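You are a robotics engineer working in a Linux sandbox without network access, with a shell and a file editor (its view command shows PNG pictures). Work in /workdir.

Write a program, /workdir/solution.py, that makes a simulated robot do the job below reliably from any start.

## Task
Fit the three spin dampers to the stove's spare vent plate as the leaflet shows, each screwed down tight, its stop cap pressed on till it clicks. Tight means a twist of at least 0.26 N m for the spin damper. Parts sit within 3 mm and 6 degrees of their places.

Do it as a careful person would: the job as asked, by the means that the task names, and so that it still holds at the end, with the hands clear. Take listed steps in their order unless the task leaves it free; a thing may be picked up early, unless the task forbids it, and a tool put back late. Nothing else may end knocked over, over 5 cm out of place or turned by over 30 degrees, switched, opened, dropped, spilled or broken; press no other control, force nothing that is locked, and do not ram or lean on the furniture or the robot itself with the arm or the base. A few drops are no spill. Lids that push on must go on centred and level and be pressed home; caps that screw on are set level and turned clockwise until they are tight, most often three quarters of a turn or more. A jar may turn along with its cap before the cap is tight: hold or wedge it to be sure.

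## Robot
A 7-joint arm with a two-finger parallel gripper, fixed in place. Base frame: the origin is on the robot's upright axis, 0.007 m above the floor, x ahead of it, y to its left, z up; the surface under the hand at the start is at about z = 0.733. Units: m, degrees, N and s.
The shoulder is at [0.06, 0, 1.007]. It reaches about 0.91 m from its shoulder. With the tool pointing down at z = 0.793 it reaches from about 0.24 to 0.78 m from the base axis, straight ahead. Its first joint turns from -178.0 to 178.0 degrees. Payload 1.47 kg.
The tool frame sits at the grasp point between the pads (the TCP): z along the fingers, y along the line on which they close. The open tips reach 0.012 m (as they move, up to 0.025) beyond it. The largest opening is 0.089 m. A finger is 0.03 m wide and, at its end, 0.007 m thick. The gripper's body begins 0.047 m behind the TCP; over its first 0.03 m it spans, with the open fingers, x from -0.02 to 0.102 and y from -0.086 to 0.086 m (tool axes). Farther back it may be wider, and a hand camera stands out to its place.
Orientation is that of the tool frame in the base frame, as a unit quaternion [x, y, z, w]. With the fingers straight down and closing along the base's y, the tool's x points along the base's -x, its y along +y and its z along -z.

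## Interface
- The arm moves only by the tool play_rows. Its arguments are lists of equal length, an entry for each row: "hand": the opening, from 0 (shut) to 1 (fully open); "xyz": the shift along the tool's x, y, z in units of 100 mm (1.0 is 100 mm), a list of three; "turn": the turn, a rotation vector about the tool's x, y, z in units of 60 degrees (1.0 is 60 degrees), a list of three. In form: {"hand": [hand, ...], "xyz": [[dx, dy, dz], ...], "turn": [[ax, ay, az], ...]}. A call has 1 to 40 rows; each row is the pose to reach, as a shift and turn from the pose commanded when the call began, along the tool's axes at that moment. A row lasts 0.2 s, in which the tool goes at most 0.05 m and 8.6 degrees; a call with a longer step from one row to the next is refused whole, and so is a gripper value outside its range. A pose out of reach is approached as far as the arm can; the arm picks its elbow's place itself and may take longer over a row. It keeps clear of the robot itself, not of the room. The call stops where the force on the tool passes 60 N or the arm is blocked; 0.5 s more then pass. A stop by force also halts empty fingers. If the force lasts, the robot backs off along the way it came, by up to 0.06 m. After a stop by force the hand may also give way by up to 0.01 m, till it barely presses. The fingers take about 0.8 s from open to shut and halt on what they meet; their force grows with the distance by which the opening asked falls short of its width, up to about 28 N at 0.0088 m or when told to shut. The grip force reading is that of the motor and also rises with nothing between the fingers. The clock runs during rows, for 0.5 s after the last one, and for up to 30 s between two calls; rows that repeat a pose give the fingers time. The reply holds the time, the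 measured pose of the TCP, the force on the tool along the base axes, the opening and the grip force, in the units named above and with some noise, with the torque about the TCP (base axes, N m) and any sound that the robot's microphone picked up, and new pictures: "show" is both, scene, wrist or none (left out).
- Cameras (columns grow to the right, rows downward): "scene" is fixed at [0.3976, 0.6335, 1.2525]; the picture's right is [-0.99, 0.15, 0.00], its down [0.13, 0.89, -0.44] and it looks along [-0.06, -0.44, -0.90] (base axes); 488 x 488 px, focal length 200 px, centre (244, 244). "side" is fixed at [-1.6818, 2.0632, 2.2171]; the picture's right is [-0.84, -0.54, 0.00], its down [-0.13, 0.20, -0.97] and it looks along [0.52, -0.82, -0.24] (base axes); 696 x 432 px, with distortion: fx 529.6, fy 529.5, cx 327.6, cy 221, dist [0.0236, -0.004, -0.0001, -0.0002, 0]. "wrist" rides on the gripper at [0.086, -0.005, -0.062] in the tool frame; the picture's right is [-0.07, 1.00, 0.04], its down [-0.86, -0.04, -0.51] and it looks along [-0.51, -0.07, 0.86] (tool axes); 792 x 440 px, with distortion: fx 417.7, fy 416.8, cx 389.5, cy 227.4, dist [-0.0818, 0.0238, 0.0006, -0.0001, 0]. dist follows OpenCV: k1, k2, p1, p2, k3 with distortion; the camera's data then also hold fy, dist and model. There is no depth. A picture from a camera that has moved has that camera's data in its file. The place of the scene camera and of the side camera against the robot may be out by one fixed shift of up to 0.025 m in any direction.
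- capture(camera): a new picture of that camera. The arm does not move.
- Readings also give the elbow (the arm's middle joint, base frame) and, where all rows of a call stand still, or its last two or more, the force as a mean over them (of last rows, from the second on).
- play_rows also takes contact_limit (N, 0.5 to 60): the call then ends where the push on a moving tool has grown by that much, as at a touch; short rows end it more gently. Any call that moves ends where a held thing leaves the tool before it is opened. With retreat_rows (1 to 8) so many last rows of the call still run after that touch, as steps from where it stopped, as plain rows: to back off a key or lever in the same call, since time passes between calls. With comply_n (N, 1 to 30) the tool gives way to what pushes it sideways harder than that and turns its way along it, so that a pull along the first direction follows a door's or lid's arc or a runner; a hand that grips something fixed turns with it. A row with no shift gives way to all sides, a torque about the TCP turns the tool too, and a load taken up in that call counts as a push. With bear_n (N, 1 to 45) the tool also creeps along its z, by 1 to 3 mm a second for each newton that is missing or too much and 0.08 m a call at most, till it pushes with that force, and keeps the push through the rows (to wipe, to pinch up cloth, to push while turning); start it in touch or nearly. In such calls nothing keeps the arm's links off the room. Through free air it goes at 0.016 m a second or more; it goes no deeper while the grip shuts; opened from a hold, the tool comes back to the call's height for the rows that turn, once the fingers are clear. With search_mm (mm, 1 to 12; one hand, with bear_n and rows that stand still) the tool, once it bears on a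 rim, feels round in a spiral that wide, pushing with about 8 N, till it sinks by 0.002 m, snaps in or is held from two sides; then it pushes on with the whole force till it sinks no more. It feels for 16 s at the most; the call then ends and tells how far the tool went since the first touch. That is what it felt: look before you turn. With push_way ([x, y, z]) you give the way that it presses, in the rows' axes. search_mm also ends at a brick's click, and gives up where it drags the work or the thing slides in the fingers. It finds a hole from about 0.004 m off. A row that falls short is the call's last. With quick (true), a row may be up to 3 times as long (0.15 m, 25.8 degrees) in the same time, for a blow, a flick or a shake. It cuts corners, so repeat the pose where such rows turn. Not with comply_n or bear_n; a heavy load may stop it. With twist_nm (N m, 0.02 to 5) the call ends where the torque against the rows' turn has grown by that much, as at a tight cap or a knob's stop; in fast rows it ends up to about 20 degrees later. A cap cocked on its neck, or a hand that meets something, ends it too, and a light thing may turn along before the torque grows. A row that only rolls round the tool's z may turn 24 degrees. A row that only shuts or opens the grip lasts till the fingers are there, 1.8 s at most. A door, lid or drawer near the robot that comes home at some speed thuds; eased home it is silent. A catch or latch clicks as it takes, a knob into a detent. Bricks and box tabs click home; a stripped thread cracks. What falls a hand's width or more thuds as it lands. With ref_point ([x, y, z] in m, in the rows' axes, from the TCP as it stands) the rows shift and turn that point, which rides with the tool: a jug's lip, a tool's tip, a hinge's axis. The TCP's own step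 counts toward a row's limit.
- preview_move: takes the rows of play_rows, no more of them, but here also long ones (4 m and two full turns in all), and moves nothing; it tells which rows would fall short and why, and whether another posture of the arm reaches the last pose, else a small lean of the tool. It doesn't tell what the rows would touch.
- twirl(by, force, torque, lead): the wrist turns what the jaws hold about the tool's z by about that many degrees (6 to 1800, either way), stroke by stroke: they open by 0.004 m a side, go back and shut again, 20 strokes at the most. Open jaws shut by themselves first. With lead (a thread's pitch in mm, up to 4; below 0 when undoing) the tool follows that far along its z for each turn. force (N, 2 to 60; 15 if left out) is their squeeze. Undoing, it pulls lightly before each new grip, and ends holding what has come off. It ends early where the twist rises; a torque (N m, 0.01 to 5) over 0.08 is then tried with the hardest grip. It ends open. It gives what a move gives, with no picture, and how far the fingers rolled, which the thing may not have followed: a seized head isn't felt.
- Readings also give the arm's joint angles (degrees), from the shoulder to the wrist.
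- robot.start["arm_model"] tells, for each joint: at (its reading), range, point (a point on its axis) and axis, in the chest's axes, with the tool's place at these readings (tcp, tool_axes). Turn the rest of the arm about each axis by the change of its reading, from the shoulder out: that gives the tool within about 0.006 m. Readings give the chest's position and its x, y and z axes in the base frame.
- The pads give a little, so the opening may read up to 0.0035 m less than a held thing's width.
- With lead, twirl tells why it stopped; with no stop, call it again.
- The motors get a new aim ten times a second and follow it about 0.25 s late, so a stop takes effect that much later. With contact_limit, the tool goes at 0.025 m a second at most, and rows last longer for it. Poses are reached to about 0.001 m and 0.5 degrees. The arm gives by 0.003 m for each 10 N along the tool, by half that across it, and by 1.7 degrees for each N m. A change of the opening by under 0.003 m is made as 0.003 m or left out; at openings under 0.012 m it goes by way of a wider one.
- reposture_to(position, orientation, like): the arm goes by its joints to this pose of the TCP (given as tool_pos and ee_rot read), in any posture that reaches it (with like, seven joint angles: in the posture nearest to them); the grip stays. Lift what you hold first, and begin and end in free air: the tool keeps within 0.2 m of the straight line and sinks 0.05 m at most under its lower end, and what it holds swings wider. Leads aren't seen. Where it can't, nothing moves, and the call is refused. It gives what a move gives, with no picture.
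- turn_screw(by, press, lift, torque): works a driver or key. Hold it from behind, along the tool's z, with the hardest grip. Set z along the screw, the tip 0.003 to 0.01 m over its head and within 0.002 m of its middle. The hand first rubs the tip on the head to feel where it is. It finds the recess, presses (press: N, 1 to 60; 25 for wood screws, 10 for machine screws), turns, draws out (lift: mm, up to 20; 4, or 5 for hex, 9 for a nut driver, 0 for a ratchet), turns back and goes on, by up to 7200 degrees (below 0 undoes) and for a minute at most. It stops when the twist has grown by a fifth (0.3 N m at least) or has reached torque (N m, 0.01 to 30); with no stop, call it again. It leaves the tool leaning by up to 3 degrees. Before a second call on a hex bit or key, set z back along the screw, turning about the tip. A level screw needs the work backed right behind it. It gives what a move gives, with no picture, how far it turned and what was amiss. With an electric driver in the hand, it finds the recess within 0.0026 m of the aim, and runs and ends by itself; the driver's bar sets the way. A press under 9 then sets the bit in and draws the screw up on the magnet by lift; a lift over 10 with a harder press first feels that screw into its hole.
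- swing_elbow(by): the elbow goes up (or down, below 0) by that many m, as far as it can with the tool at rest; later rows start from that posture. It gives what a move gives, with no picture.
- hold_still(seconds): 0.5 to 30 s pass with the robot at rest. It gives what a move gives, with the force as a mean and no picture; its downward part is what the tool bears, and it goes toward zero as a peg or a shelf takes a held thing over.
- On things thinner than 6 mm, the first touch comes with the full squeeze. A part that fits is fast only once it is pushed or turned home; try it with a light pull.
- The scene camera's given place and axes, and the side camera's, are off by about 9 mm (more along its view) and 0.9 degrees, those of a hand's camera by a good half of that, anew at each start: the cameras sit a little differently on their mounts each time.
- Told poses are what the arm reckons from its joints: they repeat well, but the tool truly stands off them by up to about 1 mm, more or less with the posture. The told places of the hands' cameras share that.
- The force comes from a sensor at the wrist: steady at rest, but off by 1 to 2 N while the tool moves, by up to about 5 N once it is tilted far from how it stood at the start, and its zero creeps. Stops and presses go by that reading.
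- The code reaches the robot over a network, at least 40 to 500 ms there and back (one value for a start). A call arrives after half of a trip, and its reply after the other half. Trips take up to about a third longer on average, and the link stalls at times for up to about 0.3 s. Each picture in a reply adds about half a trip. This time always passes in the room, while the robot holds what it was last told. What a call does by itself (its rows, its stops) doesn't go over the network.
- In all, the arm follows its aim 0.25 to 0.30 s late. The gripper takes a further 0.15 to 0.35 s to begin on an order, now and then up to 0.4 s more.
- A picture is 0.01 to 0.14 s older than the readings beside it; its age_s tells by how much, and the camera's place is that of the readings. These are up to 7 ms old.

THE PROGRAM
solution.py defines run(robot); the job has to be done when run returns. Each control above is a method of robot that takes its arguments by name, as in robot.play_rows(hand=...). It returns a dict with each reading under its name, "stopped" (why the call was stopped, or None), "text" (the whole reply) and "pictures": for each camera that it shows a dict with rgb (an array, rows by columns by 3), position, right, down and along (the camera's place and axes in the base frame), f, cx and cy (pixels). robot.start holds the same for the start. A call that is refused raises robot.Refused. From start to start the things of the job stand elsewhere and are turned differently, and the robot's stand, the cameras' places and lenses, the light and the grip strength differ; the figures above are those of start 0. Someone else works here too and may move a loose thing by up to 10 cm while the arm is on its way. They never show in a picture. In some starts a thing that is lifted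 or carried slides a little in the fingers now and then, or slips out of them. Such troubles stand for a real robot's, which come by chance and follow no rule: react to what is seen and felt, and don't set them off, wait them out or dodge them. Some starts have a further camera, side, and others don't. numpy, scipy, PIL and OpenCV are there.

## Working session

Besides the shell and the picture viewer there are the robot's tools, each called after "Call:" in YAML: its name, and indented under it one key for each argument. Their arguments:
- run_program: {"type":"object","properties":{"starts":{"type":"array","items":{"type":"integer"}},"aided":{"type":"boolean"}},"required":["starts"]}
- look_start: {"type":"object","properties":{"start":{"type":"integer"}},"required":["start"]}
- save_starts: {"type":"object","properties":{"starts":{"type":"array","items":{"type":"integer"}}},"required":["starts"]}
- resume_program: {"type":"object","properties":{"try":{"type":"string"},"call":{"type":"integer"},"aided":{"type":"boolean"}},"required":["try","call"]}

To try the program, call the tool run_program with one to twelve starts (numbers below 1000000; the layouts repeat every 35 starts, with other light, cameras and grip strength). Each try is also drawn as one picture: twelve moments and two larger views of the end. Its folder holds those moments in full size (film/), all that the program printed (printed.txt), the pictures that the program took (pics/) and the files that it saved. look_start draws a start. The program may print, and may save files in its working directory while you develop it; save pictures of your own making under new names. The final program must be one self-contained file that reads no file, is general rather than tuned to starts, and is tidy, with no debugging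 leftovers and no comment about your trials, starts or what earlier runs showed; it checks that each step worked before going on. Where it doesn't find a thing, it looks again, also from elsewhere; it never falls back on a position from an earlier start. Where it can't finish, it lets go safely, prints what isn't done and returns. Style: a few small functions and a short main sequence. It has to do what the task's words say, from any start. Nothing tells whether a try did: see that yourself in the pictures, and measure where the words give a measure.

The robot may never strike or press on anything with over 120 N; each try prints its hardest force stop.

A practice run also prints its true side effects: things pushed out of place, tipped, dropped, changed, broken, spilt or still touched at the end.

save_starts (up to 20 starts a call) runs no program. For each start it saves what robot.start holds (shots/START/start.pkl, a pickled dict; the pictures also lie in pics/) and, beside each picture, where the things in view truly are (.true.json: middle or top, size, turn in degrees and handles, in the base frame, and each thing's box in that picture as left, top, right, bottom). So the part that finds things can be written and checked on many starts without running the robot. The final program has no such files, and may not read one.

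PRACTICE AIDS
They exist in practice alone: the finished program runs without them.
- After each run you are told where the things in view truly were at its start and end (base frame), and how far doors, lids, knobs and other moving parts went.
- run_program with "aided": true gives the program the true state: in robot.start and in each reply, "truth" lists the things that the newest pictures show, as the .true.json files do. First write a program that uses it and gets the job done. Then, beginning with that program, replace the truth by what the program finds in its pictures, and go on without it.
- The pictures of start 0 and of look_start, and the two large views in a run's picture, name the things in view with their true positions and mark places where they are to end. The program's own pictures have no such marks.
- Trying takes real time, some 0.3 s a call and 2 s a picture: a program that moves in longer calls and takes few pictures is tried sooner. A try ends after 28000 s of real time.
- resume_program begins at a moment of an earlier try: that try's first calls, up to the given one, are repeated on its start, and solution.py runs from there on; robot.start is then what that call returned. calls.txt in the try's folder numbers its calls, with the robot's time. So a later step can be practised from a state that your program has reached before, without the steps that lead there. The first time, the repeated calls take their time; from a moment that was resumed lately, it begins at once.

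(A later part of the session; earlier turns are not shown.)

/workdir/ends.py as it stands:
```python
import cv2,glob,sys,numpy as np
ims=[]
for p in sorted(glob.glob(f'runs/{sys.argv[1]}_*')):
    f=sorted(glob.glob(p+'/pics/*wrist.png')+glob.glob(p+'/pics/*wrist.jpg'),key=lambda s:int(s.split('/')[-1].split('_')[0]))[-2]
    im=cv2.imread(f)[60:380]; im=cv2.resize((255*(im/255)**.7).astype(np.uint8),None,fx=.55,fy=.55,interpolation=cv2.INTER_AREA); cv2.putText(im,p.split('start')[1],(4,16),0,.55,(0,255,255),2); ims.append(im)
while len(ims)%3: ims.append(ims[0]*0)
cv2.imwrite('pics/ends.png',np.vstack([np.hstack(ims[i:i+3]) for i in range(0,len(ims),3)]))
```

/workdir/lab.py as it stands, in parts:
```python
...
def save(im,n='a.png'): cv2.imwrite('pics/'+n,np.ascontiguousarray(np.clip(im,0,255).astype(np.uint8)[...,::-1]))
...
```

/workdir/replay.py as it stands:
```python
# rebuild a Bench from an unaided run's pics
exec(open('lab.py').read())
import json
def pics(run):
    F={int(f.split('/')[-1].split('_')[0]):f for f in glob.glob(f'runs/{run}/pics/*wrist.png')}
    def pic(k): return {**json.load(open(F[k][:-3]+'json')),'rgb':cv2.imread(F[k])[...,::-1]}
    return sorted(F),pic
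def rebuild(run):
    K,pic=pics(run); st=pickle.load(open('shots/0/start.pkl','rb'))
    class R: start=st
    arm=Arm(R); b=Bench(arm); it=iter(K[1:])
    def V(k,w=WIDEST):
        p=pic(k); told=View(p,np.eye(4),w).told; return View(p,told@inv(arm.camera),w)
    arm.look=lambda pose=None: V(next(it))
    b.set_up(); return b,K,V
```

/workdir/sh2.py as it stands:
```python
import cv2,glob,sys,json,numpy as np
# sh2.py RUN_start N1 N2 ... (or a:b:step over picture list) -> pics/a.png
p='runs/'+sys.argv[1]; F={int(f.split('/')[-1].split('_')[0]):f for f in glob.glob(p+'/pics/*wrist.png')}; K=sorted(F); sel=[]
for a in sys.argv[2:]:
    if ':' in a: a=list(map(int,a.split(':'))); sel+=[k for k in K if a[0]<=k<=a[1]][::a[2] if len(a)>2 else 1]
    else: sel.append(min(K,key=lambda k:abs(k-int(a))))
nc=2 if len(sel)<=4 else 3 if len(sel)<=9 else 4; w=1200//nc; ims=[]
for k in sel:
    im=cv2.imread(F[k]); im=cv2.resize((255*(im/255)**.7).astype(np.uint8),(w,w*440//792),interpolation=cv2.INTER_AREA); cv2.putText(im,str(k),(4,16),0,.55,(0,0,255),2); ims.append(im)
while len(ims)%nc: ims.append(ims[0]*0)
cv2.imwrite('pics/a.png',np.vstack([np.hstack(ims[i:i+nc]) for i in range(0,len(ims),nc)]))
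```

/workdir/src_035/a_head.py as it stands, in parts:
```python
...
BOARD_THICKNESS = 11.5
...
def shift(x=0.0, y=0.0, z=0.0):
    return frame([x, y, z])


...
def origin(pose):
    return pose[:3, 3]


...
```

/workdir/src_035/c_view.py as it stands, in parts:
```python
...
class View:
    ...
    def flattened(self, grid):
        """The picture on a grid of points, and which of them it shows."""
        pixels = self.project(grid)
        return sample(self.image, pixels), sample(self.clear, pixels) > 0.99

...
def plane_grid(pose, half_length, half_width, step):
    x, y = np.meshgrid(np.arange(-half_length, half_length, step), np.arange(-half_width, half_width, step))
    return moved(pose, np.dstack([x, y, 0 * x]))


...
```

View /workdir/pics/ends.png

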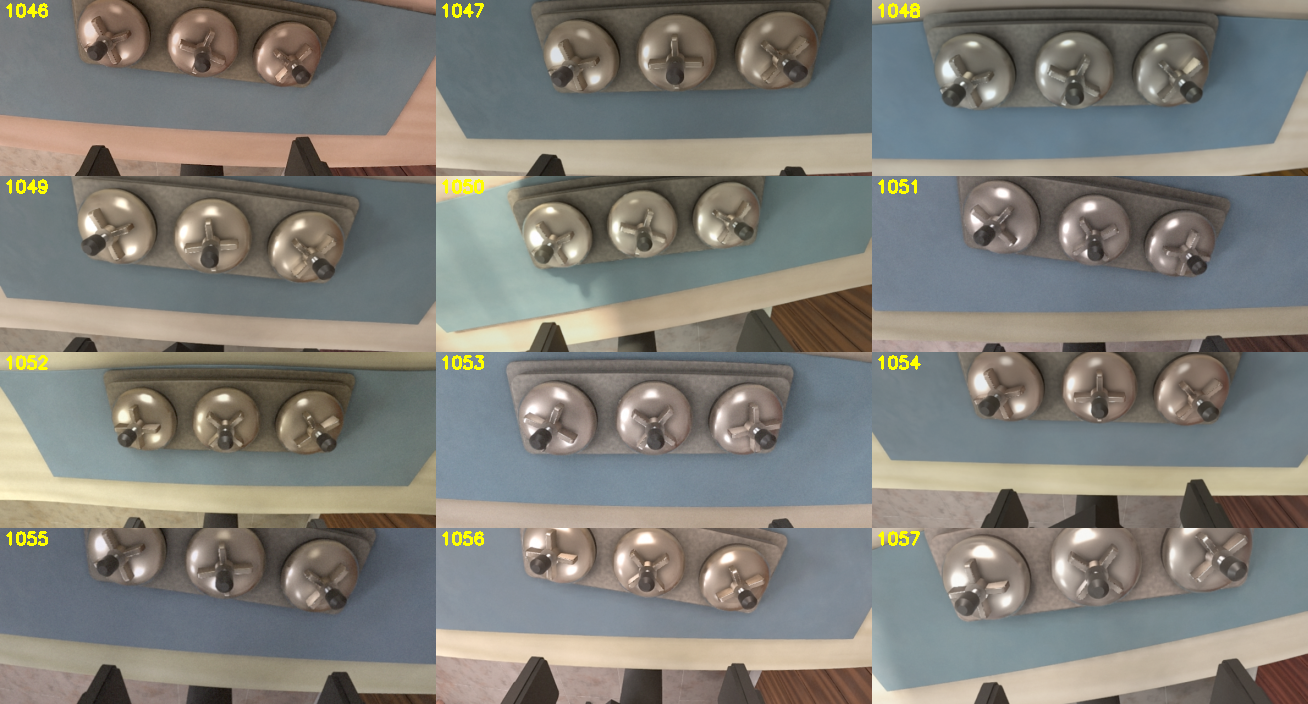

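Call:
run_program:
  starts: [1058,1059,1060,1061,1062,1063,1064,1065,1066,1067,1068,1069]
  aided: false

```text
start 1058: the program ran to its end; ended at 2210 s after 978 calls; force stops 0; side effects: none; picture: runs/036_start1058/film.png
truly, at the start (base frame, m): vent plate middle [0.472, 0.477, 0.796], turned -49.0 degrees; spark screen middle [0.563, 0.121, 0.76], turned -172.0 degrees; spark screen middle [0.481, 0.204, 0.757], turned 180.0 degrees; spark screen middle [0.651, 0.182, 0.76], turned -165.0 degrees; brass collar middle [0.41, 0.325, 0.76], turned -150.0 degrees; spin damper middle [0.146, 0.641, 0.771], turned -140.0 degrees; spin damper middle [0.338, 0.65, 0.771], turned 115.0 degrees; stop cap middle [0.391, 0.346, 0.763], turned 158.0 degrees; spin damper middle [0.185, 0.762, 0.766], turned -34.0 degrees; stop cap middle [0.4, 0.25, 0.751], turned -46.0 degrees
truly, at the end (base frame, m): vent plate middle [0.473, 0.478, 0.796], turned -49.0 degrees; spin damper middle [0.537, 0.403, 0.802], turned -105.0 degrees; stop cap middle [0.408, 0.553, 0.836], turned -140.0 degrees; spin damper middle [0.408, 0.553, 0.802], turned -57.0 degrees; stop cap middle [0.537, 0.403, 0.836], turned -44.0 degrees; spin damper middle [0.473, 0.478, 0.802], turned -95.0 degrees; stop cap middle [0.473, 0.478, 0.836], turned -10.0 degrees; damper parts board middle [0.427, 0.456, 0.749], turned -50.0 degrees; damper leaflet middle [0.568, 0.741, 0.876], turned -45.0 degrees
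Done: damper 1 is tight at 0.43 N m and its cap has clicked on.
Done: damper 2 is tight at 0.56 N m and its cap has clicked on.
Done: damper 3 is tight at 0.60 N m and its cap has clicked on.

start 1059: the program ran to its end; ended at 2020 s after 904 calls; force stops 0; side effects: none; picture: runs/036_start1059/film.png
truly, at the start (base frame, m): vent plate middle [0.466, 0.448, 0.785], turned -50.0 degrees; spark screen middle [0.617, 0.145, 0.749], turned -88.0 degrees; brass collar middle [0.252, 0.421, 0.737], turned 112.0 degrees; spark screen middle [0.665, 0.304, 0.749], turned 69.0 degrees; brass collar middle [0.322, 0.42, 0.749], turned 99.0 degrees; spark screen middle [0.729, 0.18, 0.738], turned 170.0 degrees; brass collar middle [0.321, 0.449, 0.749], turned 43.0 degrees; spin damper middle [0.25, 0.536, 0.76], turned 149.0 degrees; stop cap middle [0.456, 0.316, 0.752], turned 84.0 degrees; spin damper middle [0.337, 0.634, 0.76], turned -63.0 degrees; stop cap middle [0.368, 0.3, 0.74], turned 132.0 degrees; spin damper middle [0.117, 0.667, 0.756], turned -171.0 degrees; stop cap middle [0.265, 0.477, 0.752], turned -74.0 degrees; damper parts board middle [0.434, 0.446, 0.738], turned -44.0 degrees
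truly, at the end (base frame, m): vent plate middle [0.466, 0.449, 0.785], turned -51.0 degrees; spark screen middle [0.53, 0.372, 0.774], turned 5.0 degrees; spark screen middle [0.403, 0.527, 0.774], turned 118.0 degrees; spin damper middle [0.403, 0.527, 0.791], turned 76.0 degrees; stop cap middle [0.53, 0.372, 0.826], turned 127.0 degrees; spin damper middle [0.53, 0.372, 0.791], turned -63.0 degrees; stop cap middle [0.466, 0.449, 0.826], turned -131.0 degrees; spin damper middle [0.466, 0.449, 0.791], turned -53.0 degrees; stop cap middle [0.403, 0.527, 0.826], turned 148.0 degrees; damper parts board middle [0.434, 0.446, 0.738], turned -44.0 degrees; damper leaflet middle [0.592, 0.671, 0.865], turned -36.0 degrees
truly, parts that move: brown mailer right outer wall turns from 90 (shut) to 0 (open) degrees: -0 at the start, -0 to -0 on the way, -0 at the end; brown mailer front wall turns from 90 (shut) to 0 (open) degrees: 0 at the start, 0 to 0 on the way, 0 at the end; brown mailer right inner wall turns from 90 (shut) to 0 (open) degrees: 0 at the start, 0 to 0 on the way, 0 at the end; brown mailer back wall turns from 90 (shut) to 0 (open) degrees: -0 at the start, -0 to -0 on the way, -0 at the end; brown mailer left outer wall turns from 90 (shut) to 0 (open) degrees: -0 at the start, -0 to -0 on the way, -0 at the end; brown mailer left front ear turns from 90 (shut) to 0 (open) degrees: -0 at the start, -0 to -0 on the way, -0 at the end; brown mailer left inner wall turns from 90 (shut) to 0 (open) degrees: 0 at the start, 0 to 0 on the way, 0 at the end
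Done: damper 1 is tight at 0.60 N m and its cap has clicked on.
Done: damper 2 is tight at 0.54 N m and its cap has clicked on.
Done: damper 3 is tight at 0.51 N m and its cap has clicked on.

start 1060: the program ran to its end; ended at 2128 s after 910 calls; force stops 0; side effects: none; picture: runs/036_start1060/film.png
truly, at the start (base frame, m): vent plate middle [0.474, 0.534, 0.795], turned -45.0 degrees; spark screen middle [0.7, 0.269, 0.755], turned -124.0 degrees; brass collar middle [0.237, 0.684, 0.754], turned 23.0 degrees; spark screen middle [0.665, 0.374, 0.755], turned 39.0 degrees; brass collar middle [0.391, 0.469, 0.754], turned -48.0 degrees; spark screen middle [0.62, 0.195, 0.755], turned -128.0 degrees; brass collar middle [0.417, 0.397, 0.754], turned -109.0 degrees; spin damper middle [0.248, 0.572, 0.766], turned 34.0 degrees; stop cap middle [0.375, 0.43, 0.758], turned 135.0 degrees; spin damper middle [0.287, 0.737, 0.766], turned -75.0 degrees; stop cap middle [0.326, 0.492, 0.758], turned -170.0 degrees; spin damper middle [0.16, 0.72, 0.766], turned 112.0 degrees; stop cap middle [0.486, 0.324, 0.758], turned 138.0 degrees
truly, at the end (base frame, m): vent plate middle [0.475, 0.535, 0.795], turned -45.0 degrees; spark screen middle [0.553, 0.455, 0.782], turned 5.0 degrees; spark screen middle [0.475, 0.535, 0.782], turned 38.0 degrees; spin damper middle [0.554, 0.455, 0.801], turned 92.0 degrees; stop cap middle [0.475, 0.535, 0.84], turned -109.0 degrees; spin damper middle [0.475, 0.535, 0.801], turned -79.0 degrees; stop cap middle [0.554, 0.455, 0.84], turned 144.0 degrees; spin damper middle [0.397, 0.614, 0.801], turned -39.0 degrees; stop cap middle [0.397, 0.614, 0.84], turned -21.0 degrees; damper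 parts board middle [0.447, 0.507, 0.743], turned -45.0 degrees; damper leaflet middle [0.703, 0.645, 0.87], turned -37.0 degrees
truly, parts that move: brown mailer left outer wall turns from 90 (shut) to 0 (open) degrees: -0 at the start, -0 to -0 on the way, -0 at the end; brown mailer left lid wing turns from 90 (shut) to 0 (open) degrees: 0 at the start, 0 to 0 on the way, 0 at the end; brown mailer front wall turns from 90 (shut) to 0 (open) degrees: 0 at the start, 0 to 0 on the way, 0 at the end; brown mailer left front ear turns from 90 (shut) to 0 (open) degrees: -0 at the start, -0 to -0 on the way, -0 at the end; brown mailer left back ear turns from 90 (shut) to 0 (open) degrees: 0 at the start, 0 to 0 on the way, 0 at the end; brown mailer left inner wall turns from 90 (shut) to 0 (open) degrees: -0 at the start, -0 to -0 on the way, -0 at the end
Done: damper 1 is tight at 0.42 N m and its cap has clicked on.
Done: damper 2 is tight at 0.47 N m and its cap has clicked on.
Done: damper 3 is tight at 0.37 N m and its cap has clicked on.

start 1061: the program ran to its end; ended at 2073 s after 927 calls; force stops 0; side effects: none; picture: runs/036_start1061/film.png
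truly, at the start (base frame, m): vent plate middle [0.509, 0.363, 0.807], turned -44.0 degrees; spark screen middle [0.611, 0.063, 0.767], turned 148.0 degrees; brass collar middle [0.313, 0.279, 0.755], turned -45.0 degrees; spark screen middle [0.703, 0.203, 0.767], turned 155.0 degrees; brass collar middle [0.444, 0.249, 0.766], turned -14.0 degrees; spark screen middle [0.769, 0.137, 0.767], turned 119.0 degrees; brass collar middle [0.378, 0.355, 0.766], turned -1.0 degrees; spin damper middle [0.228, 0.389, 0.775], turned -132.0 degrees; stop cap middle [0.361, 0.281, 0.759], turned 114.0 degrees; spin damper middle [0.336, 0.527, 0.778], turned -165.0 degrees; stop cap middle [0.479, 0.237, 0.77], turned -33.0 degrees; spin damper middle [0.23, 0.604, 0.778], turned 58.0 degrees; stop cap middle [0.4, 0.228, 0.759], turned -146.0 degrees; damper parts board middle [0.482, 0.335, 0.755], turned -44.0 degrees
truly, at the end (base frame, m): vent plate middle [0.512, 0.363, 0.807], turned -45.0 degrees; spark screen middle [0.511, 0.364, 0.795], turned -109.0 degrees; spark screen middle [0.431, 0.443, 0.795], turned 33.0 degrees; spark screen middle [0.591, 0.284, 0.795], turned -145.0 degrees; spin damper middle [0.512, 0.363, 0.814], turned 19.0 degrees; stop cap middle [0.512, 0.363, 0.853], turned -178.0 degrees; spin damper middle [0.432, 0.443, 0.814], turned -119.0 degrees; stop cap middle [0.592, 0.284, 0.853], turned 43.0 degrees; spin damper middle [0.592, 0.284, 0.814], turned -171.0 degrees; stop cap middle [0.432, 0.443, 0.853], turned 137.0 degrees; damper parts board middle [0.482, 0.336, 0.755], turned -44.0 degrees; damper leaflet middle [0.675, 0.524, 0.882], turned -32.0 degrees
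truly, parts that move: brown mailer front wall turns from 90 (shut) to 0 (open) degrees: 0 at the start, 0 to 0 on the way, 0 at the end; brown mailer left outer wall turns from 90 (shut) to 0 (open) degrees: -0 at the start, -0 to -0 on the way, -0 at the end; brown mailer right outer wall turns from 90 (shut) to 0 (open) degrees: -0 at the start, -0 to -0 on the way, -0 at the end; brown mailer right inner wall turns from 90 (shut) to 0 (open) degrees: 0 at the start, 0 to 0 on the way, 0 at the end; brown mailer left front ear turns from 90 (shut) to 0 (open) degrees: -0 at the start, -0 to -0 on the way, -0 at the end; brown mailer right front ear turns from 90 (shut) to 0 (open) degrees: -0 at the start, -0 to -0 on the way, -0 at the end; brown mailer left inner wall turns from 90 (shut) to 0 (open) degrees: 0 at the start, 0 to 0 on the way, 0 at the end
Setback: the part slipped out of the fingers.
Setback: the part slipped out of the fingers.
Done: damper 1 is tight at 0.50 N m and its cap has clicked on.
Done: damper 2 is tight at 0.57 N m and its cap has clicked on.
Done: damper 3 is tight at 0.58 N m and its cap has clicked on.

start 1062: the program ran to its end; ended at 2348 s after 922 calls; force stops 0; side effects: none; picture: runs/036_start1062/film.png
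truly, at the start (base frame, m): vent plate middle [0.407, 0.425, 0.803], turned -59.0 degrees; spark screen middle [0.486, 0.186, 0.765], turned 176.0 degrees; spark screen middle [0.562, 0.231, 0.765], turned 19.0 degrees; spark screen middle [0.642, 0.136, 0.765], turned 33.0 degrees; spin damper middle [0.129, 0.523, 0.773], turned -178.0 degrees; stop cap middle [0.354, 0.25, 0.757], turned 164.0 degrees; spin damper middle [0.248, 0.578, 0.776], turned 150.0 degrees; spin damper middle [0.1, 0.671, 0.774], turned 127.0 degrees; stop cap middle [0.383, 0.169, 0.756], turned -117.0 degrees; damper parts board middle [0.396, 0.391, 0.754], turned -52.0 degrees
truly, at the end (base frame, m): vent plate middle [0.409, 0.425, 0.803], turned -59.0 degrees; spark screen middle [0.41, 0.425, 0.792], turned 134.0 degrees; spark screen middle [0.355, 0.516, 0.792], turned 13.0 degrees; spark screen middle [0.464, 0.333, 0.792], turned 97.0 degrees; spin damper middle [0.464, 0.334, 0.81], turned -37.0 degrees; stop cap middle [0.464, 0.334, 0.847], turned -112.0 degrees; spin damper middle [0.355, 0.517, 0.81], turned 104.0 degrees; stop cap middle [0.355, 0.517, 0.847], turned -179.0 degrees; spin damper middle [0.409, 0.425, 0.81], turned 94.0 degrees; stop cap middle [0.409, 0.425, 0.847], turned 18.0 degrees; damper parts board middle [0.397, 0.391, 0.754], turned -52.0 degrees; damper leaflet middle [0.545, 0.665, 0.881], turned -42.0 degrees
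Done: damper 1 is tight at 0.39 N m and its cap has clicked on.
Done: damper 2 is tight at 0.52 N m and its cap has clicked on.
Done: damper 3 is tight at 0.52 N m and its cap has clicked on.

start 1063: the program ran to its end; ended at 3438 s after 1740 calls; force stops 0; side effects: none; picture: runs/036_start1063/film.png
truly, at the start (base frame, m): vent plate middle [0.312, 0.479, 0.798], turned -39.0 degrees; spark screen middle [0.588, 0.262, 0.761], turned 86.0 degrees; brass collar middle [0.04, 0.559, 0.76], turned 95.0 degrees; spark screen middle [0.504, 0.3, 0.761], turned -119.0 degrees; brass collar middle [0.144, 0.455, 0.76], turned -25.0 degrees; spark screen middle [0.462, 0.182, 0.761], turned 39.0 degrees; brass collar middle [0.215, 0.388, 0.76], turned -113.0 degrees; spin damper middle [-0.022, 0.533, 0.769], turned -57.0 degrees; stop cap middle [0.26, 0.39, 0.764], turned -18.0 degrees; spin damper middle [0.148, 0.638, 0.772], turned 50.0 degrees; stop cap middle [0.294, 0.338, 0.764], turned 161.0 degrees; spin damper middle [0.055, 0.66, 0.772], turned -114.0 degrees; stop cap middle [0.304, 0.265, 0.752], turned 24.0 degrees; damper parts board middle [0.281, 0.451, 0.75], turned -38.0 degrees
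truly, at the end (base frame, m): vent plate middle [0.313, 0.481, 0.798], turned -39.0 degrees; spark screen middle [0.313, 0.48, 0.786], turned -152.0 degrees; spark screen middle [0.233, 0.546, 0.786], turned -146.0 degrees; spark screen middle [0.393, 0.416, 0.786], turned 162.0 degrees; spin damper middle [0.313, 0.481, 0.804], turned -111.0 degrees; stop cap middle [0.233, 0.545, 0.839], turned -158.0 degrees; spin damper middle [0.393, 0.416, 0.804], turned -122.0 degrees; stop cap middle [0.393, 0.416, 0.839], turned -89.0 degrees; spin damper middle [0.233, 0.545, 0.804], turned 19.0 degrees; damper parts board middle [0.281, 0.452, 0.75], turned -38.0 degrees; damper leaflet middle [0.421, 0.711, 0.876], turned -40.0 degrees
truly, parts that move: brown mailer front wall turns from 90 (shut) to 0 (open) degrees: 0 at the start, 0 to 0 on the way, 0 at the end; brown mailer left front ear turns from 90 (shut) to 0 (open) degrees: -0 at the start, -0 to -0 on the way, -0 at the end
Setback: the part slipped out of the fingers.
Setback: the part slipped out of the fingers.
Setback: the part slipped out of the fingers.
Setback: no loose stop cap is to be seen.
Setback: no loose stop cap is to be seen.
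Setback: no loose stop cap is to be seen.
Setback: no loose stop cap is to be seen.
Setback: no loose stop cap is to be seen.
Setback: no loose stop cap is to be seen.
Not done: one stud's stop cap and all that goes over it, because no loose stop cap is to be seen.
Done: damper 1 is tight at 0.52 N m and its cap has clicked on.
Done: damper 2 is tight at 0.50 N m and its cap has clicked on.

start 1064: the program ran to its end; ended at 2057 s after 907 calls; force stops 0; side effects: none; picture: runs/036_start1064/film.png
truly, at the start (base frame, m): vent plate middle [0.417, 0.388, 0.789], turned -39.0 degrees; spark screen middle [0.546, 0.077, 0.748], turned -160.0 degrees; brass collar middle [0.126, 0.567, 0.751], turned -99.0 degrees; spark screen middle [0.586, 0.246, 0.751], turned 61.0 degrees; brass collar middle [0.325, 0.283, 0.751], turned 34.0 degrees; spark screen middle [0.691, 0.137, 0.75], turned -77.0 degrees; brass collar middle [0.389, 0.304, 0.751], turned 33.0 degrees; spin damper middle [0.11, 0.458, 0.762], turned -150.0 degrees; stop cap middle [0.358, 0.296, 0.754], turned 64.0 degrees; spin damper middle [0.255, 0.549, 0.762], turned 119.0 degrees; stop cap middle [0.402, 0.267, 0.754], turned -96.0 degrees; spin damper middle [0.17, 0.655, 0.759], turned 15.0 degrees; stop cap middle [0.476, 0.128, 0.743], turned 57.0 degrees; damper parts board middle [0.394, 0.359, 0.74], turned -39.0 degrees; damper leaflet middle [0.495, 0.623, 0.867], turned -40.0 degrees
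truly, at the end (base frame, m): vent plate middle [0.419, 0.389, 0.789], turned -39.0 degrees; spin damper middle [0.501, 0.322, 0.795], turned 3.0 degrees; stop cap middle [0.501, 0.322, 0.832], turned 166.0 degrees; spin damper middle [0.338, 0.456, 0.795], turned 145.0 degrees; stop cap middle [0.338, 0.456, 0.832], turned -168.0 degrees; spin damper middle [0.419, 0.389, 0.795], turned 105.0 degrees; stop cap middle [0.419, 0.389, 0.832], turned 135.0 degrees; damper parts board middle [0.395, 0.359, 0.74], turned -39.0 degrees; damper leaflet middle [0.495, 0.623, 0.867], turned -40.0 degrees
Done: damper 1 is tight at 0.77 N m and its cap has clicked on.
Done: damper 2 is tight at 0.58 N m and its cap has clicked on.
Done: damper 3 is tight at 0.78 N m and its cap has clicked on.

start 1065: the program ran to its end; ended at 2324 s after 922 calls; force stops 0; side effects: none; picture: runs/036_start1065/film.png
truly, at the start (base frame, m): vent plate middle [0.397, 0.433, 0.796], turned -43.0 degrees; spark screen middle [0.455, 0.156, 0.756], turned -121.0 degrees; spark screen middle [0.573, 0.266, 0.759], turned -116.0 degrees; brass collar middle [0.355, 0.265, 0.75], turned 118.0 degrees; spark screen middle [0.646, 0.209, 0.759], turned 6.0 degrees; spin damper middle [0.188, 0.527, 0.77], turned 139.0 degrees; spin damper middle [0.24, 0.645, 0.77], turned 157.0 degrees; stop cap middle [0.288, 0.415, 0.762], turned -17.0 degrees; spin damper middle [0.133, 0.624, 0.77], turned -32.0 degrees; stop cap middle [0.484, 0.246, 0.762], turned 171.0 degrees; damper parts board middle [0.386, 0.411, 0.748], turned -48.0 degrees
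truly, at the end (base frame, m): vent plate middle [0.4, 0.433, 0.796], turned -43.0 degrees; spark screen middle [0.399, 0.433, 0.785], turned -90.0 degrees; spark screen middle [0.324, 0.503, 0.785], turned -107.0 degrees; spark screen middle [0.474, 0.363, 0.785], turned 18.0 degrees; spin damper middle [0.4, 0.433, 0.802], turned 150.0 degrees; stop cap middle [0.4, 0.433, 0.837], turned 74.0 degrees; spin damper middle [0.325, 0.503, 0.802], turned 70.0 degrees; stop cap middle [0.325, 0.503, 0.837], turned -64.0 degrees; spin damper middle [0.474, 0.363, 0.802], turned 109.0 degrees; stop cap middle [0.474, 0.363, 0.837], turned -32.0 degrees; damper parts board middle [0.387, 0.411, 0.748], turned -48.0 degrees; damper leaflet middle [0.593, 0.565, 0.875], turned -45.0 degrees
truly, parts that move: brown mailer front wall turns from 90 (shut) to 0 (open) degrees: 0 at the start, 0 to 0 on the way, 0 at the end; brown mailer left front ear turns from 90 (shut) to 0 (open) degrees: -0 at the start, -0 to -0 on the way, -0 at the end; brown mailer right inner wall turns from 90 (shut) to 0 (open) degrees: 0 at the start, 0 to 0 on the way, 0 at the end; brown mailer right outer wall turns from 90 (shut) to 0 (open) degrees: -0 at the start, -0 to -0 on the way, -0 at the end; brown mailer right front ear turns from 90 (shut) to 0 (open) degrees: -0 at the start, -0 to -0 on the way, -0 at the end; brown mailer left outer wall turns from 90 (shut) to 0 (open) degrees: -0 at the start, -0 to -0 on the way, -0 at the end; brown mailer left inner wall turns from 90 (shut) to 0 (open) degrees: 0 at the start, 0 to 0 on the way, 0 at the end
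Setback: the part slipped out of the fingers.
Done: damper 1 is tight at 0.40 N m and its cap has clicked on.
Done: damper 2 is tight at 0.40 N m and its cap has clicked on.
Done: damper 3 is tight at 0.40 N m and its cap has clicked on.

start 1066: the program ran to its end; ended at 2757 s after 1105 calls; force stops 0; side effects: none; picture: runs/036_start1066/film.png
truly, at the start (base frame, m): vent plate middle [0.507, 0.486, 0.805], turned -49.0 degrees; spark screen middle [0.603, 0.159, 0.765], turned 34.0 degrees; brass collar middle [0.284, 0.477, 0.753], turned 30.0 degrees; spark screen middle [0.66, 0.298, 0.765], turned -92.0 degrees; brass collar middle [0.372, 0.456, 0.765], turned -133.0 degrees; spark screen middle [0.743, 0.262, 0.765], turned 48.0 degrees; brass collar middle [0.337, 0.449, 0.765], turned -58.0 degrees; spin damper middle [0.208, 0.545, 0.773], turned -95.0 degrees; stop cap middle [0.402, 0.391, 0.768], turned 19.0 degrees; spin damper middle [0.33, 0.665, 0.777], turned 17.0 degrees; stop cap middle [0.438, 0.402, 0.768], turned 101.0 degrees; spin damper middle [0.149, 0.72, 0.773], turned 120.0 degrees; stop cap middle [0.426, 0.278, 0.756], turned 141.0 degrees
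truly, at the end (base frame, m): vent plate middle [0.508, 0.487, 0.805], turned -49.0 degrees; spark screen middle [0.58, 0.403, 0.792], turned 103.0 degrees; spark screen middle [0.437, 0.571, 0.792], turned -62.0 degrees; spark screen middle [0.508, 0.487, 0.792], turned 165.0 degrees; spin damper middle [0.58, 0.403, 0.811], turned -28.0 degrees; stop cap middle [0.58, 0.403, 0.849], turned -121.0 degrees; spin damper middle [0.437, 0.571, 0.811], turned 21.0 degrees; stop cap middle [0.437, 0.571, 0.849], turned 79.0 degrees; spin damper middle [0.508, 0.487, 0.811], turned 162.0 degrees; stop cap middle [0.508, 0.487, 0.849], turned 98.0 degrees; damper parts board middle [0.471, 0.459, 0.754], turned -47.0 degrees; damper leaflet middle [0.677, 0.655, 0.881], turned -43.0 degrees
truly, parts that move: brown mailer front wall turns from 90 (shut) to 0 (open) degrees: 0 at the start, 0 to 0 on the way, 0 at the end; brown mailer right outer wall turns from 90 (shut) to 0 (open) degrees: -0 at the start, -0 to -0 on the way, -0 at the end; brown mailer left outer wall turns from 90 (shut) to 0 (open) degrees: -0 at the start, -0 to -0 on the way, -0 at the end; brown mailer left inner wall turns from 90 (shut) to 0 (open) degrees: 0 at the start, 0 to 0 on the way, 0 at the end
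Setback: the part slipped out of the fingers.
Setback: the part slipped out of the fingers.
Setback: the spin damper has been moved.
Setback: the part slipped out of the fingers.
Done: damper 1 is tight at 0.59 N m and its cap has clicked on.
Done: damper 2 is tight at 0.56 N m and its cap has clicked on.
Done: damper 3 is tight at 0.58 N m and its cap has clicked on.

start 1067: the program ran to its end; ended at 2276 s after 1032 calls; force stops 0; side effects: none; picture: runs/036_start1067/film.png
truly, at the start (base frame, m): vent plate middle [0.517, 0.331, 0.789], turned -50.0 degrees; spark screen middle [0.603, 0.105, 0.753], turned -175.0 degrees; spark screen middle [0.782, 0.066, 0.75], turned 91.0 degrees; brass collar middle [0.417, 0.234, 0.752], turned -3.0 degrees; spark screen middle [0.696, 0.009, 0.753], turned -154.0 degrees; brass collar middle [0.439, 0.291, 0.752], turned -74.0 degrees; spin damper middle [0.186, 0.486, 0.76], turned -50.0 degrees; stop cap middle [0.48, 0.156, 0.755], turned 153.0 degrees; spin damper middle [0.385, 0.525, 0.763], turned -77.0 degrees; stop cap middle [0.406, 0.181, 0.744], turned 154.0 degrees; spin damper middle [0.29, 0.657, 0.758], turned -52.0 degrees; stop cap middle [0.507, 0.085, 0.744], turned 101.0 degrees; damper parts board middle [0.488, 0.306, 0.741], turned -50.0 degrees
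truly, at the end (base frame, m): vent plate middle [0.52, 0.331, 0.789], turned -50.0 degrees; spark screen middle [0.455, 0.41, 0.778], turned 173.0 degrees; spark screen middle [0.521, 0.332, 0.778], turned 177.0 degrees; spark screen middle [0.586, 0.253, 0.778], turned -70.0 degrees; spin damper middle [0.52, 0.331, 0.795], turned -16.0 degrees; stop cap middle [0.455, 0.41, 0.83], turned 138.0 degrees; spin damper middle [0.455, 0.41, 0.795], turned 115.0 degrees; stop cap middle [0.52, 0.331, 0.83], turned -117.0 degrees; spin damper middle [0.586, 0.253, 0.795], turned -25.0 degrees; stop cap middle [0.586, 0.253, 0.83], turned 169.0 degrees; damper parts board middle [0.489, 0.307, 0.741], turned -50.0 degrees; damper leaflet middle [0.754, 0.405, 0.868], turned -48.0 degrees
truly, parts that move: brown mailer front wall turns from 90 (shut) to 0 (open) degrees: 0 at the start, 0 to 0 on the way, 0 at the end; brown mailer right inner wall turns from 90 (shut) to 0 (open) degrees: 0 at the start, 0 to 0 on the way, 0 at the end; brown mailer right outer wall turns from 90 (shut) to 0 (open) degrees: -0 at the start, -0 to -0 on the way, -0 at the end; brown mailer left outer wall turns from 90 (shut) to 0 (open) degrees: -0 at the start, -0 to -0 on the way, -0 at the end; brown mailer back wall turns from 90 (shut) to 0 (open) degrees: -0 at the start, -0 to -0 on the way, -0 at the end; brown mailer left inner wall turns from 90 (shut) to 0 (open) degrees: 0 at the start, 0 to 0 on the way, 0 at the end
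Setback: the spark screen has been moved.
Setback: the part slipped out of the fingers.
Done: damper 1 is tight at 0.39 N m and its cap has clicked on.
Done: damper 2 is tight at 0.41 N m and its cap has clicked on.
Done: damper 3 is tight at 0.44 N m and its cap has clicked on.

start 1068: the program ran to its end; ended at 1992 s after 946 calls; force stops 0; side effects: none; picture: runs/036_start1068/film.png
truly, at the start (base frame, m): vent plate middle [0.59, 0.291, 0.801], turned -58.0 degrees; spark screen middle [0.644, 0.003, 0.764], turned -8.0 degrees; brass collar middle [0.379, 0.583, 0.763], turned 37.0 degrees; spark screen middle [0.736, 0.112, 0.764], turned 143.0 degrees; brass collar middle [0.476, 0.224, 0.763], turned 158.0 degrees; spark screen middle [0.852, -0.035, 0.752], turned 22.0 degrees; brass collar middle [0.44, 0.277, 0.763], turned -168.0 degrees; spin damper middle [0.342, 0.355, 0.772], turned 30.0 degrees; stop cap middle [0.422, 0.224, 0.755], turned 127.0 degrees; spin damper middle [0.419, 0.541, 0.775], turned -179.0 degrees; stop cap middle [0.545, 0.18, 0.767], turned 156.0 degrees; spin damper middle [0.29, 0.51, 0.775], turned -66.0 degrees; stop cap middle [0.585, 0.023, 0.755], turned 139.0 degrees; damper parts board middle [0.559, 0.277, 0.753], turned -52.0 degrees
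truly, at the end (base frame, m): vent plate middle [0.593, 0.291, 0.801], turned -58.0 degrees; spark screen middle [0.648, 0.203, 0.79], turned 173.0 degrees; spark screen middle [0.539, 0.38, 0.79], turned 165.0 degrees; spark screen middle [0.593, 0.292, 0.79], turned 116.0 degrees; spin damper middle [0.593, 0.291, 0.807], turned 128.0 degrees; stop cap middle [0.593, 0.291, 0.843], turned -157.0 degrees; spin damper middle [0.538, 0.38, 0.807], turned 79.0 degrees; stop cap middle [0.538, 0.38, 0.843], turned 144.0 degrees; spin damper middle [0.647, 0.203, 0.807], turned 29.0 degrees; stop cap middle [0.647, 0.203, 0.843], turned -118.0 degrees; damper parts board middle [0.56, 0.278, 0.753], turned -52.0 degrees; damper leaflet middle [0.806, 0.451, 0.879], turned -50.0 degrees
truly, parts that move: brown mailer right outer wall turns from 90 (shut) to 0 (open) degrees: -0 at the start, -0 to -0 on the way, -0 at the end; brown mailer front wall turns from 90 (shut) to 0 (open) degrees: 0 at the start, 0 to 0 on the way, 0 at the end
Setback: the fingers did not get the spark screen.
Done: damper 1 is tight at 0.46 N m and its cap has clicked on.
Done: damper 2 is tight at 0.44 N m and its cap has clicked on.
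Done: damper 3 is tight at 0.46 N m and its cap has clicked on.

start 1069: the program ran to its end; ended at 1987 s after 877 calls; force stops 0; side effects: none; picture: runs/036_start1069/film.png
truly, at the start (base frame, m): vent plate middle [0.531, 0.374, 0.791], turned -47.0 degrees; spark screen middle [0.586, 0.065, 0.748], turned 60.0 degrees; brass collar middle [0.328, 0.418, 0.752], turned 11.0 degrees; spark screen middle [0.713, 0.213, 0.753], turned 52.0 degrees; brass collar middle [0.395, 0.343, 0.752], turned -76.0 degrees; spark screen middle [0.789, 0.12, 0.753], turned -107.0 degrees; spin damper middle [0.312, 0.506, 0.764], turned 119.0 degrees; spin damper middle [0.408, 0.556, 0.764], turned 132.0 degrees; spin damper middle [0.267, 0.627, 0.764], turned 58.0 degrees; stop cap middle [0.495, 0.197, 0.744], turned 106.0 degrees
truly, at the end (base frame, m): vent plate middle [0.532, 0.374, 0.791], turned -47.0 degrees; spark screen middle [0.604, 0.296, 0.779], turned -57.0 degrees; spark screen middle [0.459, 0.453, 0.779], turned 46.0 degrees; spark screen middle [0.531, 0.375, 0.779], turned 170.0 degrees; spin damper middle [0.459, 0.453, 0.797], turned -152.0 degrees; stop cap middle [0.604, 0.296, 0.834], turned -45.0 degrees; spin damper middle [0.532, 0.374, 0.797], turned 107.0 degrees; stop cap middle [0.459, 0.453, 0.834], turned -23.0 degrees; spin damper middle [0.604, 0.296, 0.797], turned -112.0 degrees; stop cap middle [0.532, 0.374, 0.834], turned 26.0 degrees; damper parts board middle [0.515, 0.358, 0.741], turned -50.0 degrees; damper leaflet middle [0.711, 0.606, 0.868], turned -50.0 degrees
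truly, parts that move: brown mailer left front ear turns from 90 (shut) to 0 (open) degrees: -0 at the start, -0 to -0 on the way, -0 at the end; brown mailer front wall turns from 90 (shut) to 0 (open) degrees: 0 at the start, 0 to 0 on the way, 0 at the end; brown mailer left outer wall turns from 90 (shut) to 0 (open) degrees: -0 at the start, -0 to -0 on the way, -0 at the end; brown mailer left inner wall turns from 90 (shut) to 0 (open) degrees: -0 at the start, -0 to -0 on the way, -0 at the end
Done: damper 1 is tight at 0.81 N m and its cap has clicked on.
Done: damper 2 is tight at 0.56 N m and its cap has clicked on.
Done: damper 3 is tight at 0.68 N m and its cap has clicked on.
```

```bash
cd /workdir; awk '{printf "%s:%s:%s\n",$1,$2,substr($4,1,4)} ' runs/036_start1063/calls.txt | awk -F: '{ if ($3=="hold") n++; else { if (n==3 && q!="x") printf "%s(%s) ",$1,$2; n=0} }'; echo; ls runs/036_start1063/pics/*wrist.png | xargs -n1 basename | cut -d_ -f1 | sort -n | awk '$1>780 && $1<1130' | tr '\n' ' '; ls runs/036_start1063/film; python -c "
import cv2
im=cv2.imread('runs/036_start1063/film.png'); cv2.imwrite('pics/a.png',im[600:])"
```

```text
395(821.0) 538(1148.8) 680(1490.4) 778(1689.0) 896(1930.8) 962(2070.2) 1087(2296.7) 1213(2522.4) 1344(2757.0) 1474(2989.8) 1596(3211.7) 1718(3432.6) 
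787 790 792 812 814 816 819 821 823 830 845 847 849 851 853 855 857 859 862 864 866 872 881 888 890 892 908 910 912 915 917 919 926 941 943 945 951 964 966 968 970 972 975 977 979 982 984 986 992 1009 1011 1013 1019 1033 1035 1037 1039 1041 1043 1045 1047 1050 1052 1054 1058 1062 1066 1070 1072 1074 1078 1080 1082 1087 1089 1091 1095 1097 1099 1103 1107 1111 1115 1117 1119 1123 1125 1127 00_0s.png
01_93s.png
02_153s.png
03_329s.png
04_516s.png
05_890s.png
06_1100s.png
07_1505s.png
08_1854s.png
09_2551s.png
10_2981s.png
11_3438s.png
```

View /workdir/pics/a.png

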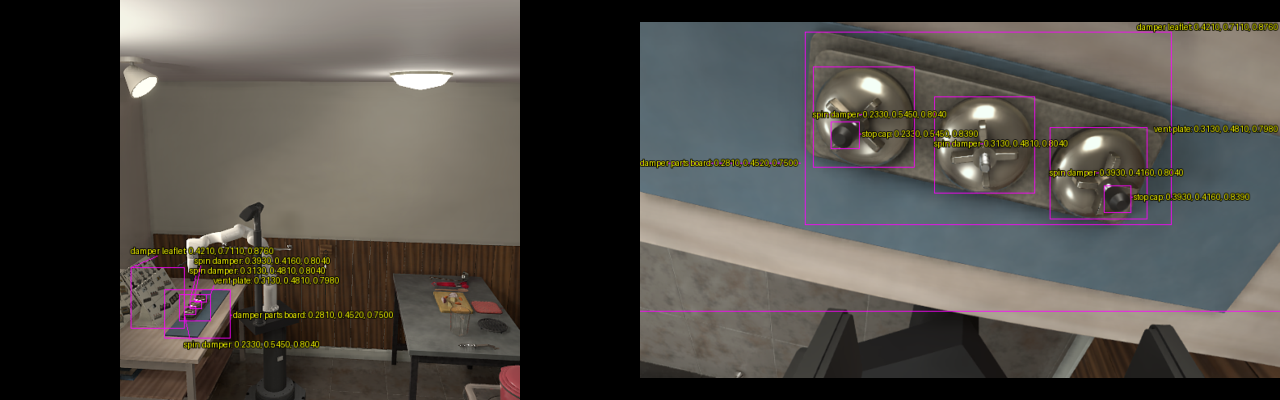

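```bash
cd /workdir && python sh2.py 036_start1063 926 951 968 992 1011 1019 1033 1037 1041; sed -n 880,965p runs/036_start1063/calls.txt | awk '{printf "%s:%s:%s ",$1,$2,substr($4,1,4)}'
```

```text
880:1897.1:repo 881:1897.2:capt 882:1902.2:play 883:1903.5:play 884:1907.2:repo 885:1908.5:play 886:1913.9:play 887:1914.0:capt 888:1915.7:play 889:1918.3:play 890:1919.6:play 891:1921.4:play 892:1923.1:play 893:1925.2:hold 894:1927.3:hold 895:1929.4:hold 896:1930.8:play 897:1931.7:play 898:1933.5:play 899:1936.3:repo 900:1936.4:capt 901:1938.0:repo 902:1938.1:capt 903:1939.7:repo 904:1939.8:capt 905:1941.4:repo 906:1941.5:capt 907:1943.7:repo 908:1943.8:capt 909:1963.0:repo 910:1963.1:capt 911:1966.2:repo 912:1966.3:capt 913:1969.3:repo 914:1969.4:capt 915:1972.8:repo 916:1974.0:play 917:1974.1:capt 918:1976.5:repo 919:1976.5:capt 920:1978.9:repo 921:1979.0:capt 922:1989.3:play 923:1990.3:play 924:1995.8:repo 925:1997.0:play 926:2000.5:play 927:2000.6:capt 928:2002.3:play 929:2004.7:play 930:2006.2:play 931:2008.0:play 932:2009.7:play 933:2012.4:play 934:2015.3:play 935:2016.5:play 936:2022.2:play 937:2024.4:play 938:2025.6:play 939:2027.5:play 940:2029.3:play 941:2031.9:repo 942:2033.4:play 943:2033.5:capt 944:2035.8:repo 945:2035.9:capt 946:2038.2:repo 947:2038.3:capt 948:2044.2:play 949:2045.2:play 950:2049.0:repo 951:2050.2:play 952:2053.5:play 953:2053.6:capt 954:2055.3:play 955:2057.7:play 956:2058.9:play 957:2060.8:play 958:2062.7:play 959:2064.8:hold 960:2066.9:hold 961:2069.0:hold 962:2070.2:play 963:2071.1:play 964:2072.9:play 965:2075.2:repo 
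```

View /workdir/pics/a.png

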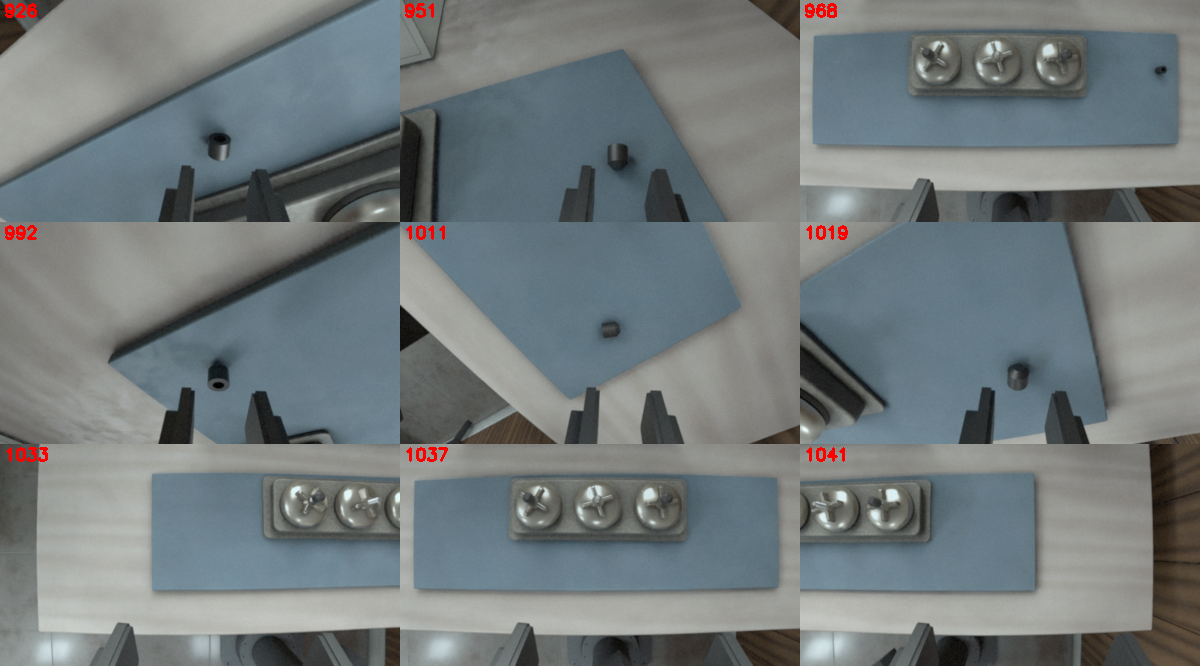

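```bash
cd /workdir && cat > t_mos.py <<'E'
exec(open('replay.py').read())
b,K,V=rebuild('036_start1063')
grid=plane_grid(b.board@shift(0,150,-BOARD_THICKNESS),800,450,1.4)
tot=0;cnt=0
for k in K:
    if k>=1033:
        im,sh=V(k).flattened(grid); w=sh*(400/norm(grid-origin(V(k).pose),axis=2))**6; tot=tot+im*w[...,None]; cnt=cnt+w
save((255*((tot/(cnt+1e-9)[...,None])/255)**.7)[::-1])
E
python t_mos.py; cat runs/032_start1014/printed.txt | head -5
```

```text
Setback: the part slipped out of the fingers.
Setback: there is no room to grip a stop cap.
Setback: there is no room to grip a stop cap.
Setback: a stop cap is not where it seemed to be.
Setback: a stop cap is not where it seemed to be.
```

View /workdir/pics/a.png

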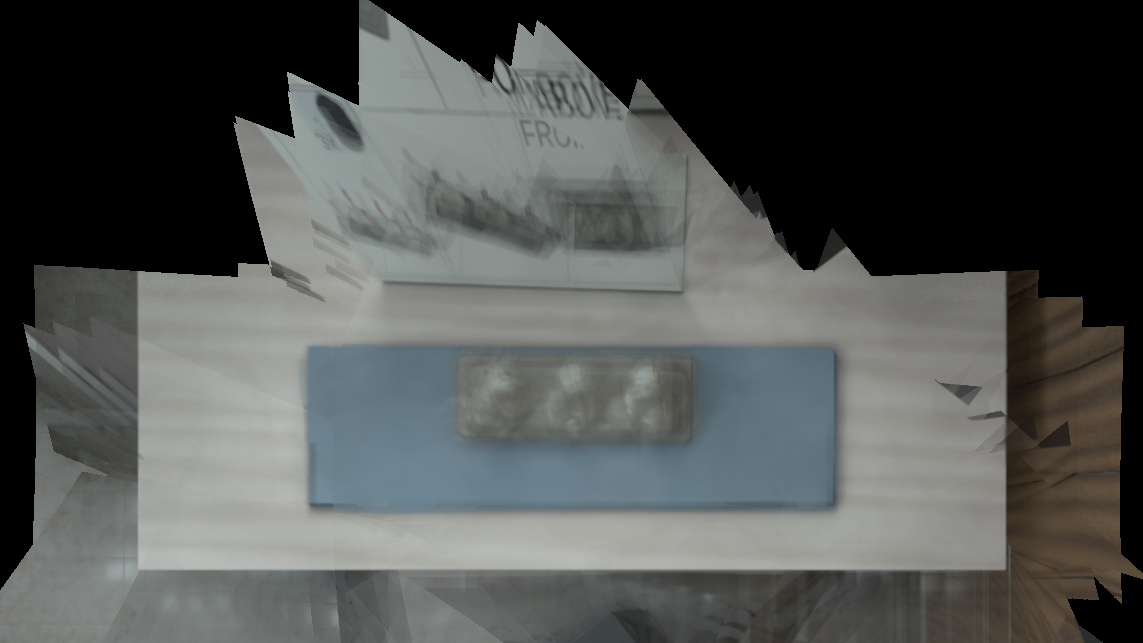

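```bash
cd /workdir && python -c "
import cv2,numpy as np
ims=[cv2.imread('runs/036_start1063/film/'+f) for f in ('08_1854s.png','11_3438s.png')]
print(ims[0].shape)
cv2.imwrite('pics/a.png',cv2.resize((255*(np.hstack(ims)/255)**.7).astype(np.uint8),None,fx=1.4,fy=1.4,interpolation=cv2.INTER_CUBIC))"
```

```text
(400, 640, 3)
```

View /workdir/pics/a.png

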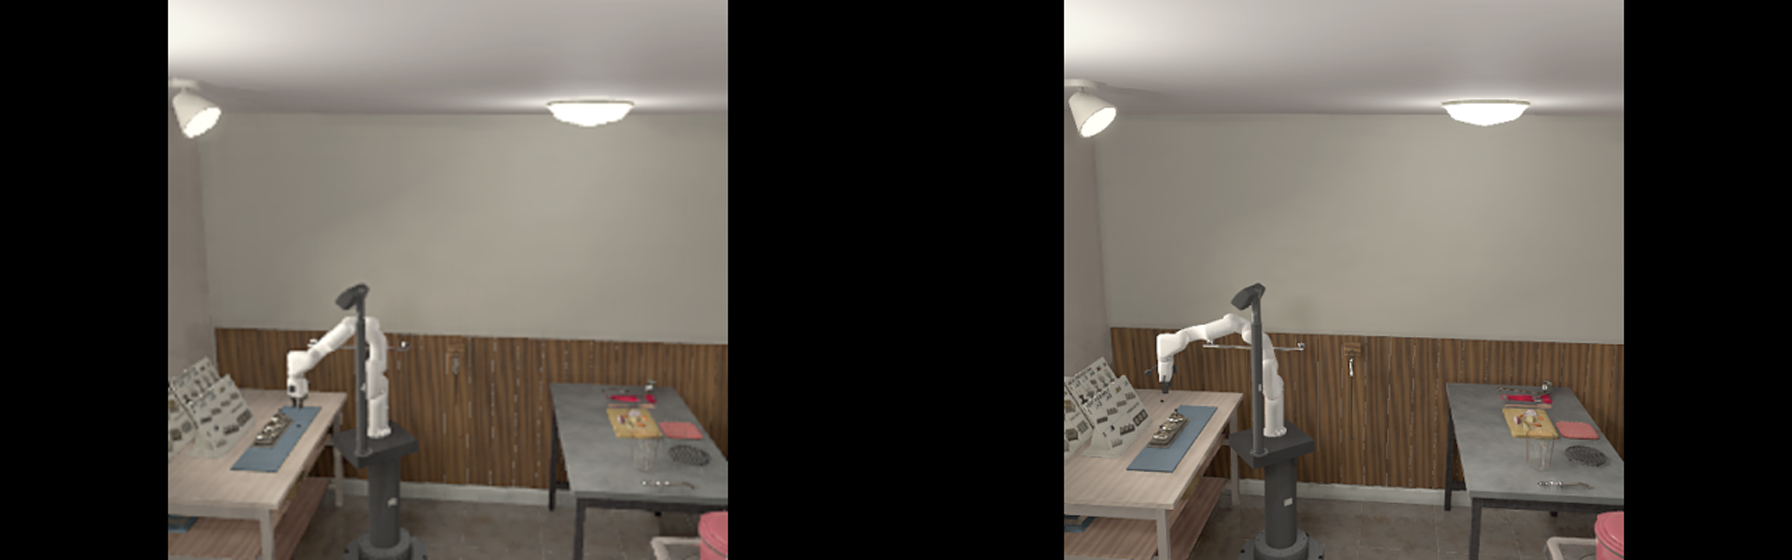

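```bash
cd /workdir && cmp solution.py final_035.py && cmp solution.py runs/036_start1069/solution.py && cmp solution.py runs/035_start1046/solution.py && echo "same file as in both batches"; grep -nE "open\(|truth|pickle|imwrite|imread|TODO|debug" solution.py; grep -n "print(" solution.py; cat runs/03[56]_*/printed.txt | grep -o "tight at [0-9.]*" | sort | sed -n '1p;$p'; for w in "slipped" "did not get" "has been moved" "Not done"; do echo "$w: $(grep -l "$w" runs/03[56]_*/printed.txt | wc -l) tries"; done; python ends.py 036
```

```text
same file as in both batches
1467:            print(f"Setback: {reason}.")
1469:    print(f"Not done: {what}, because {reason}.")
1485:        print(f"Done: damper {stud + 1} is tight at {bench.twists[stud]:.2f} N m and its cap has clicked on.")
tight at 0.36
tight at 0.81
slipped: 9 tries
did not get: 2 tries
has been moved: 3 tries
Not done: 1 tries
```

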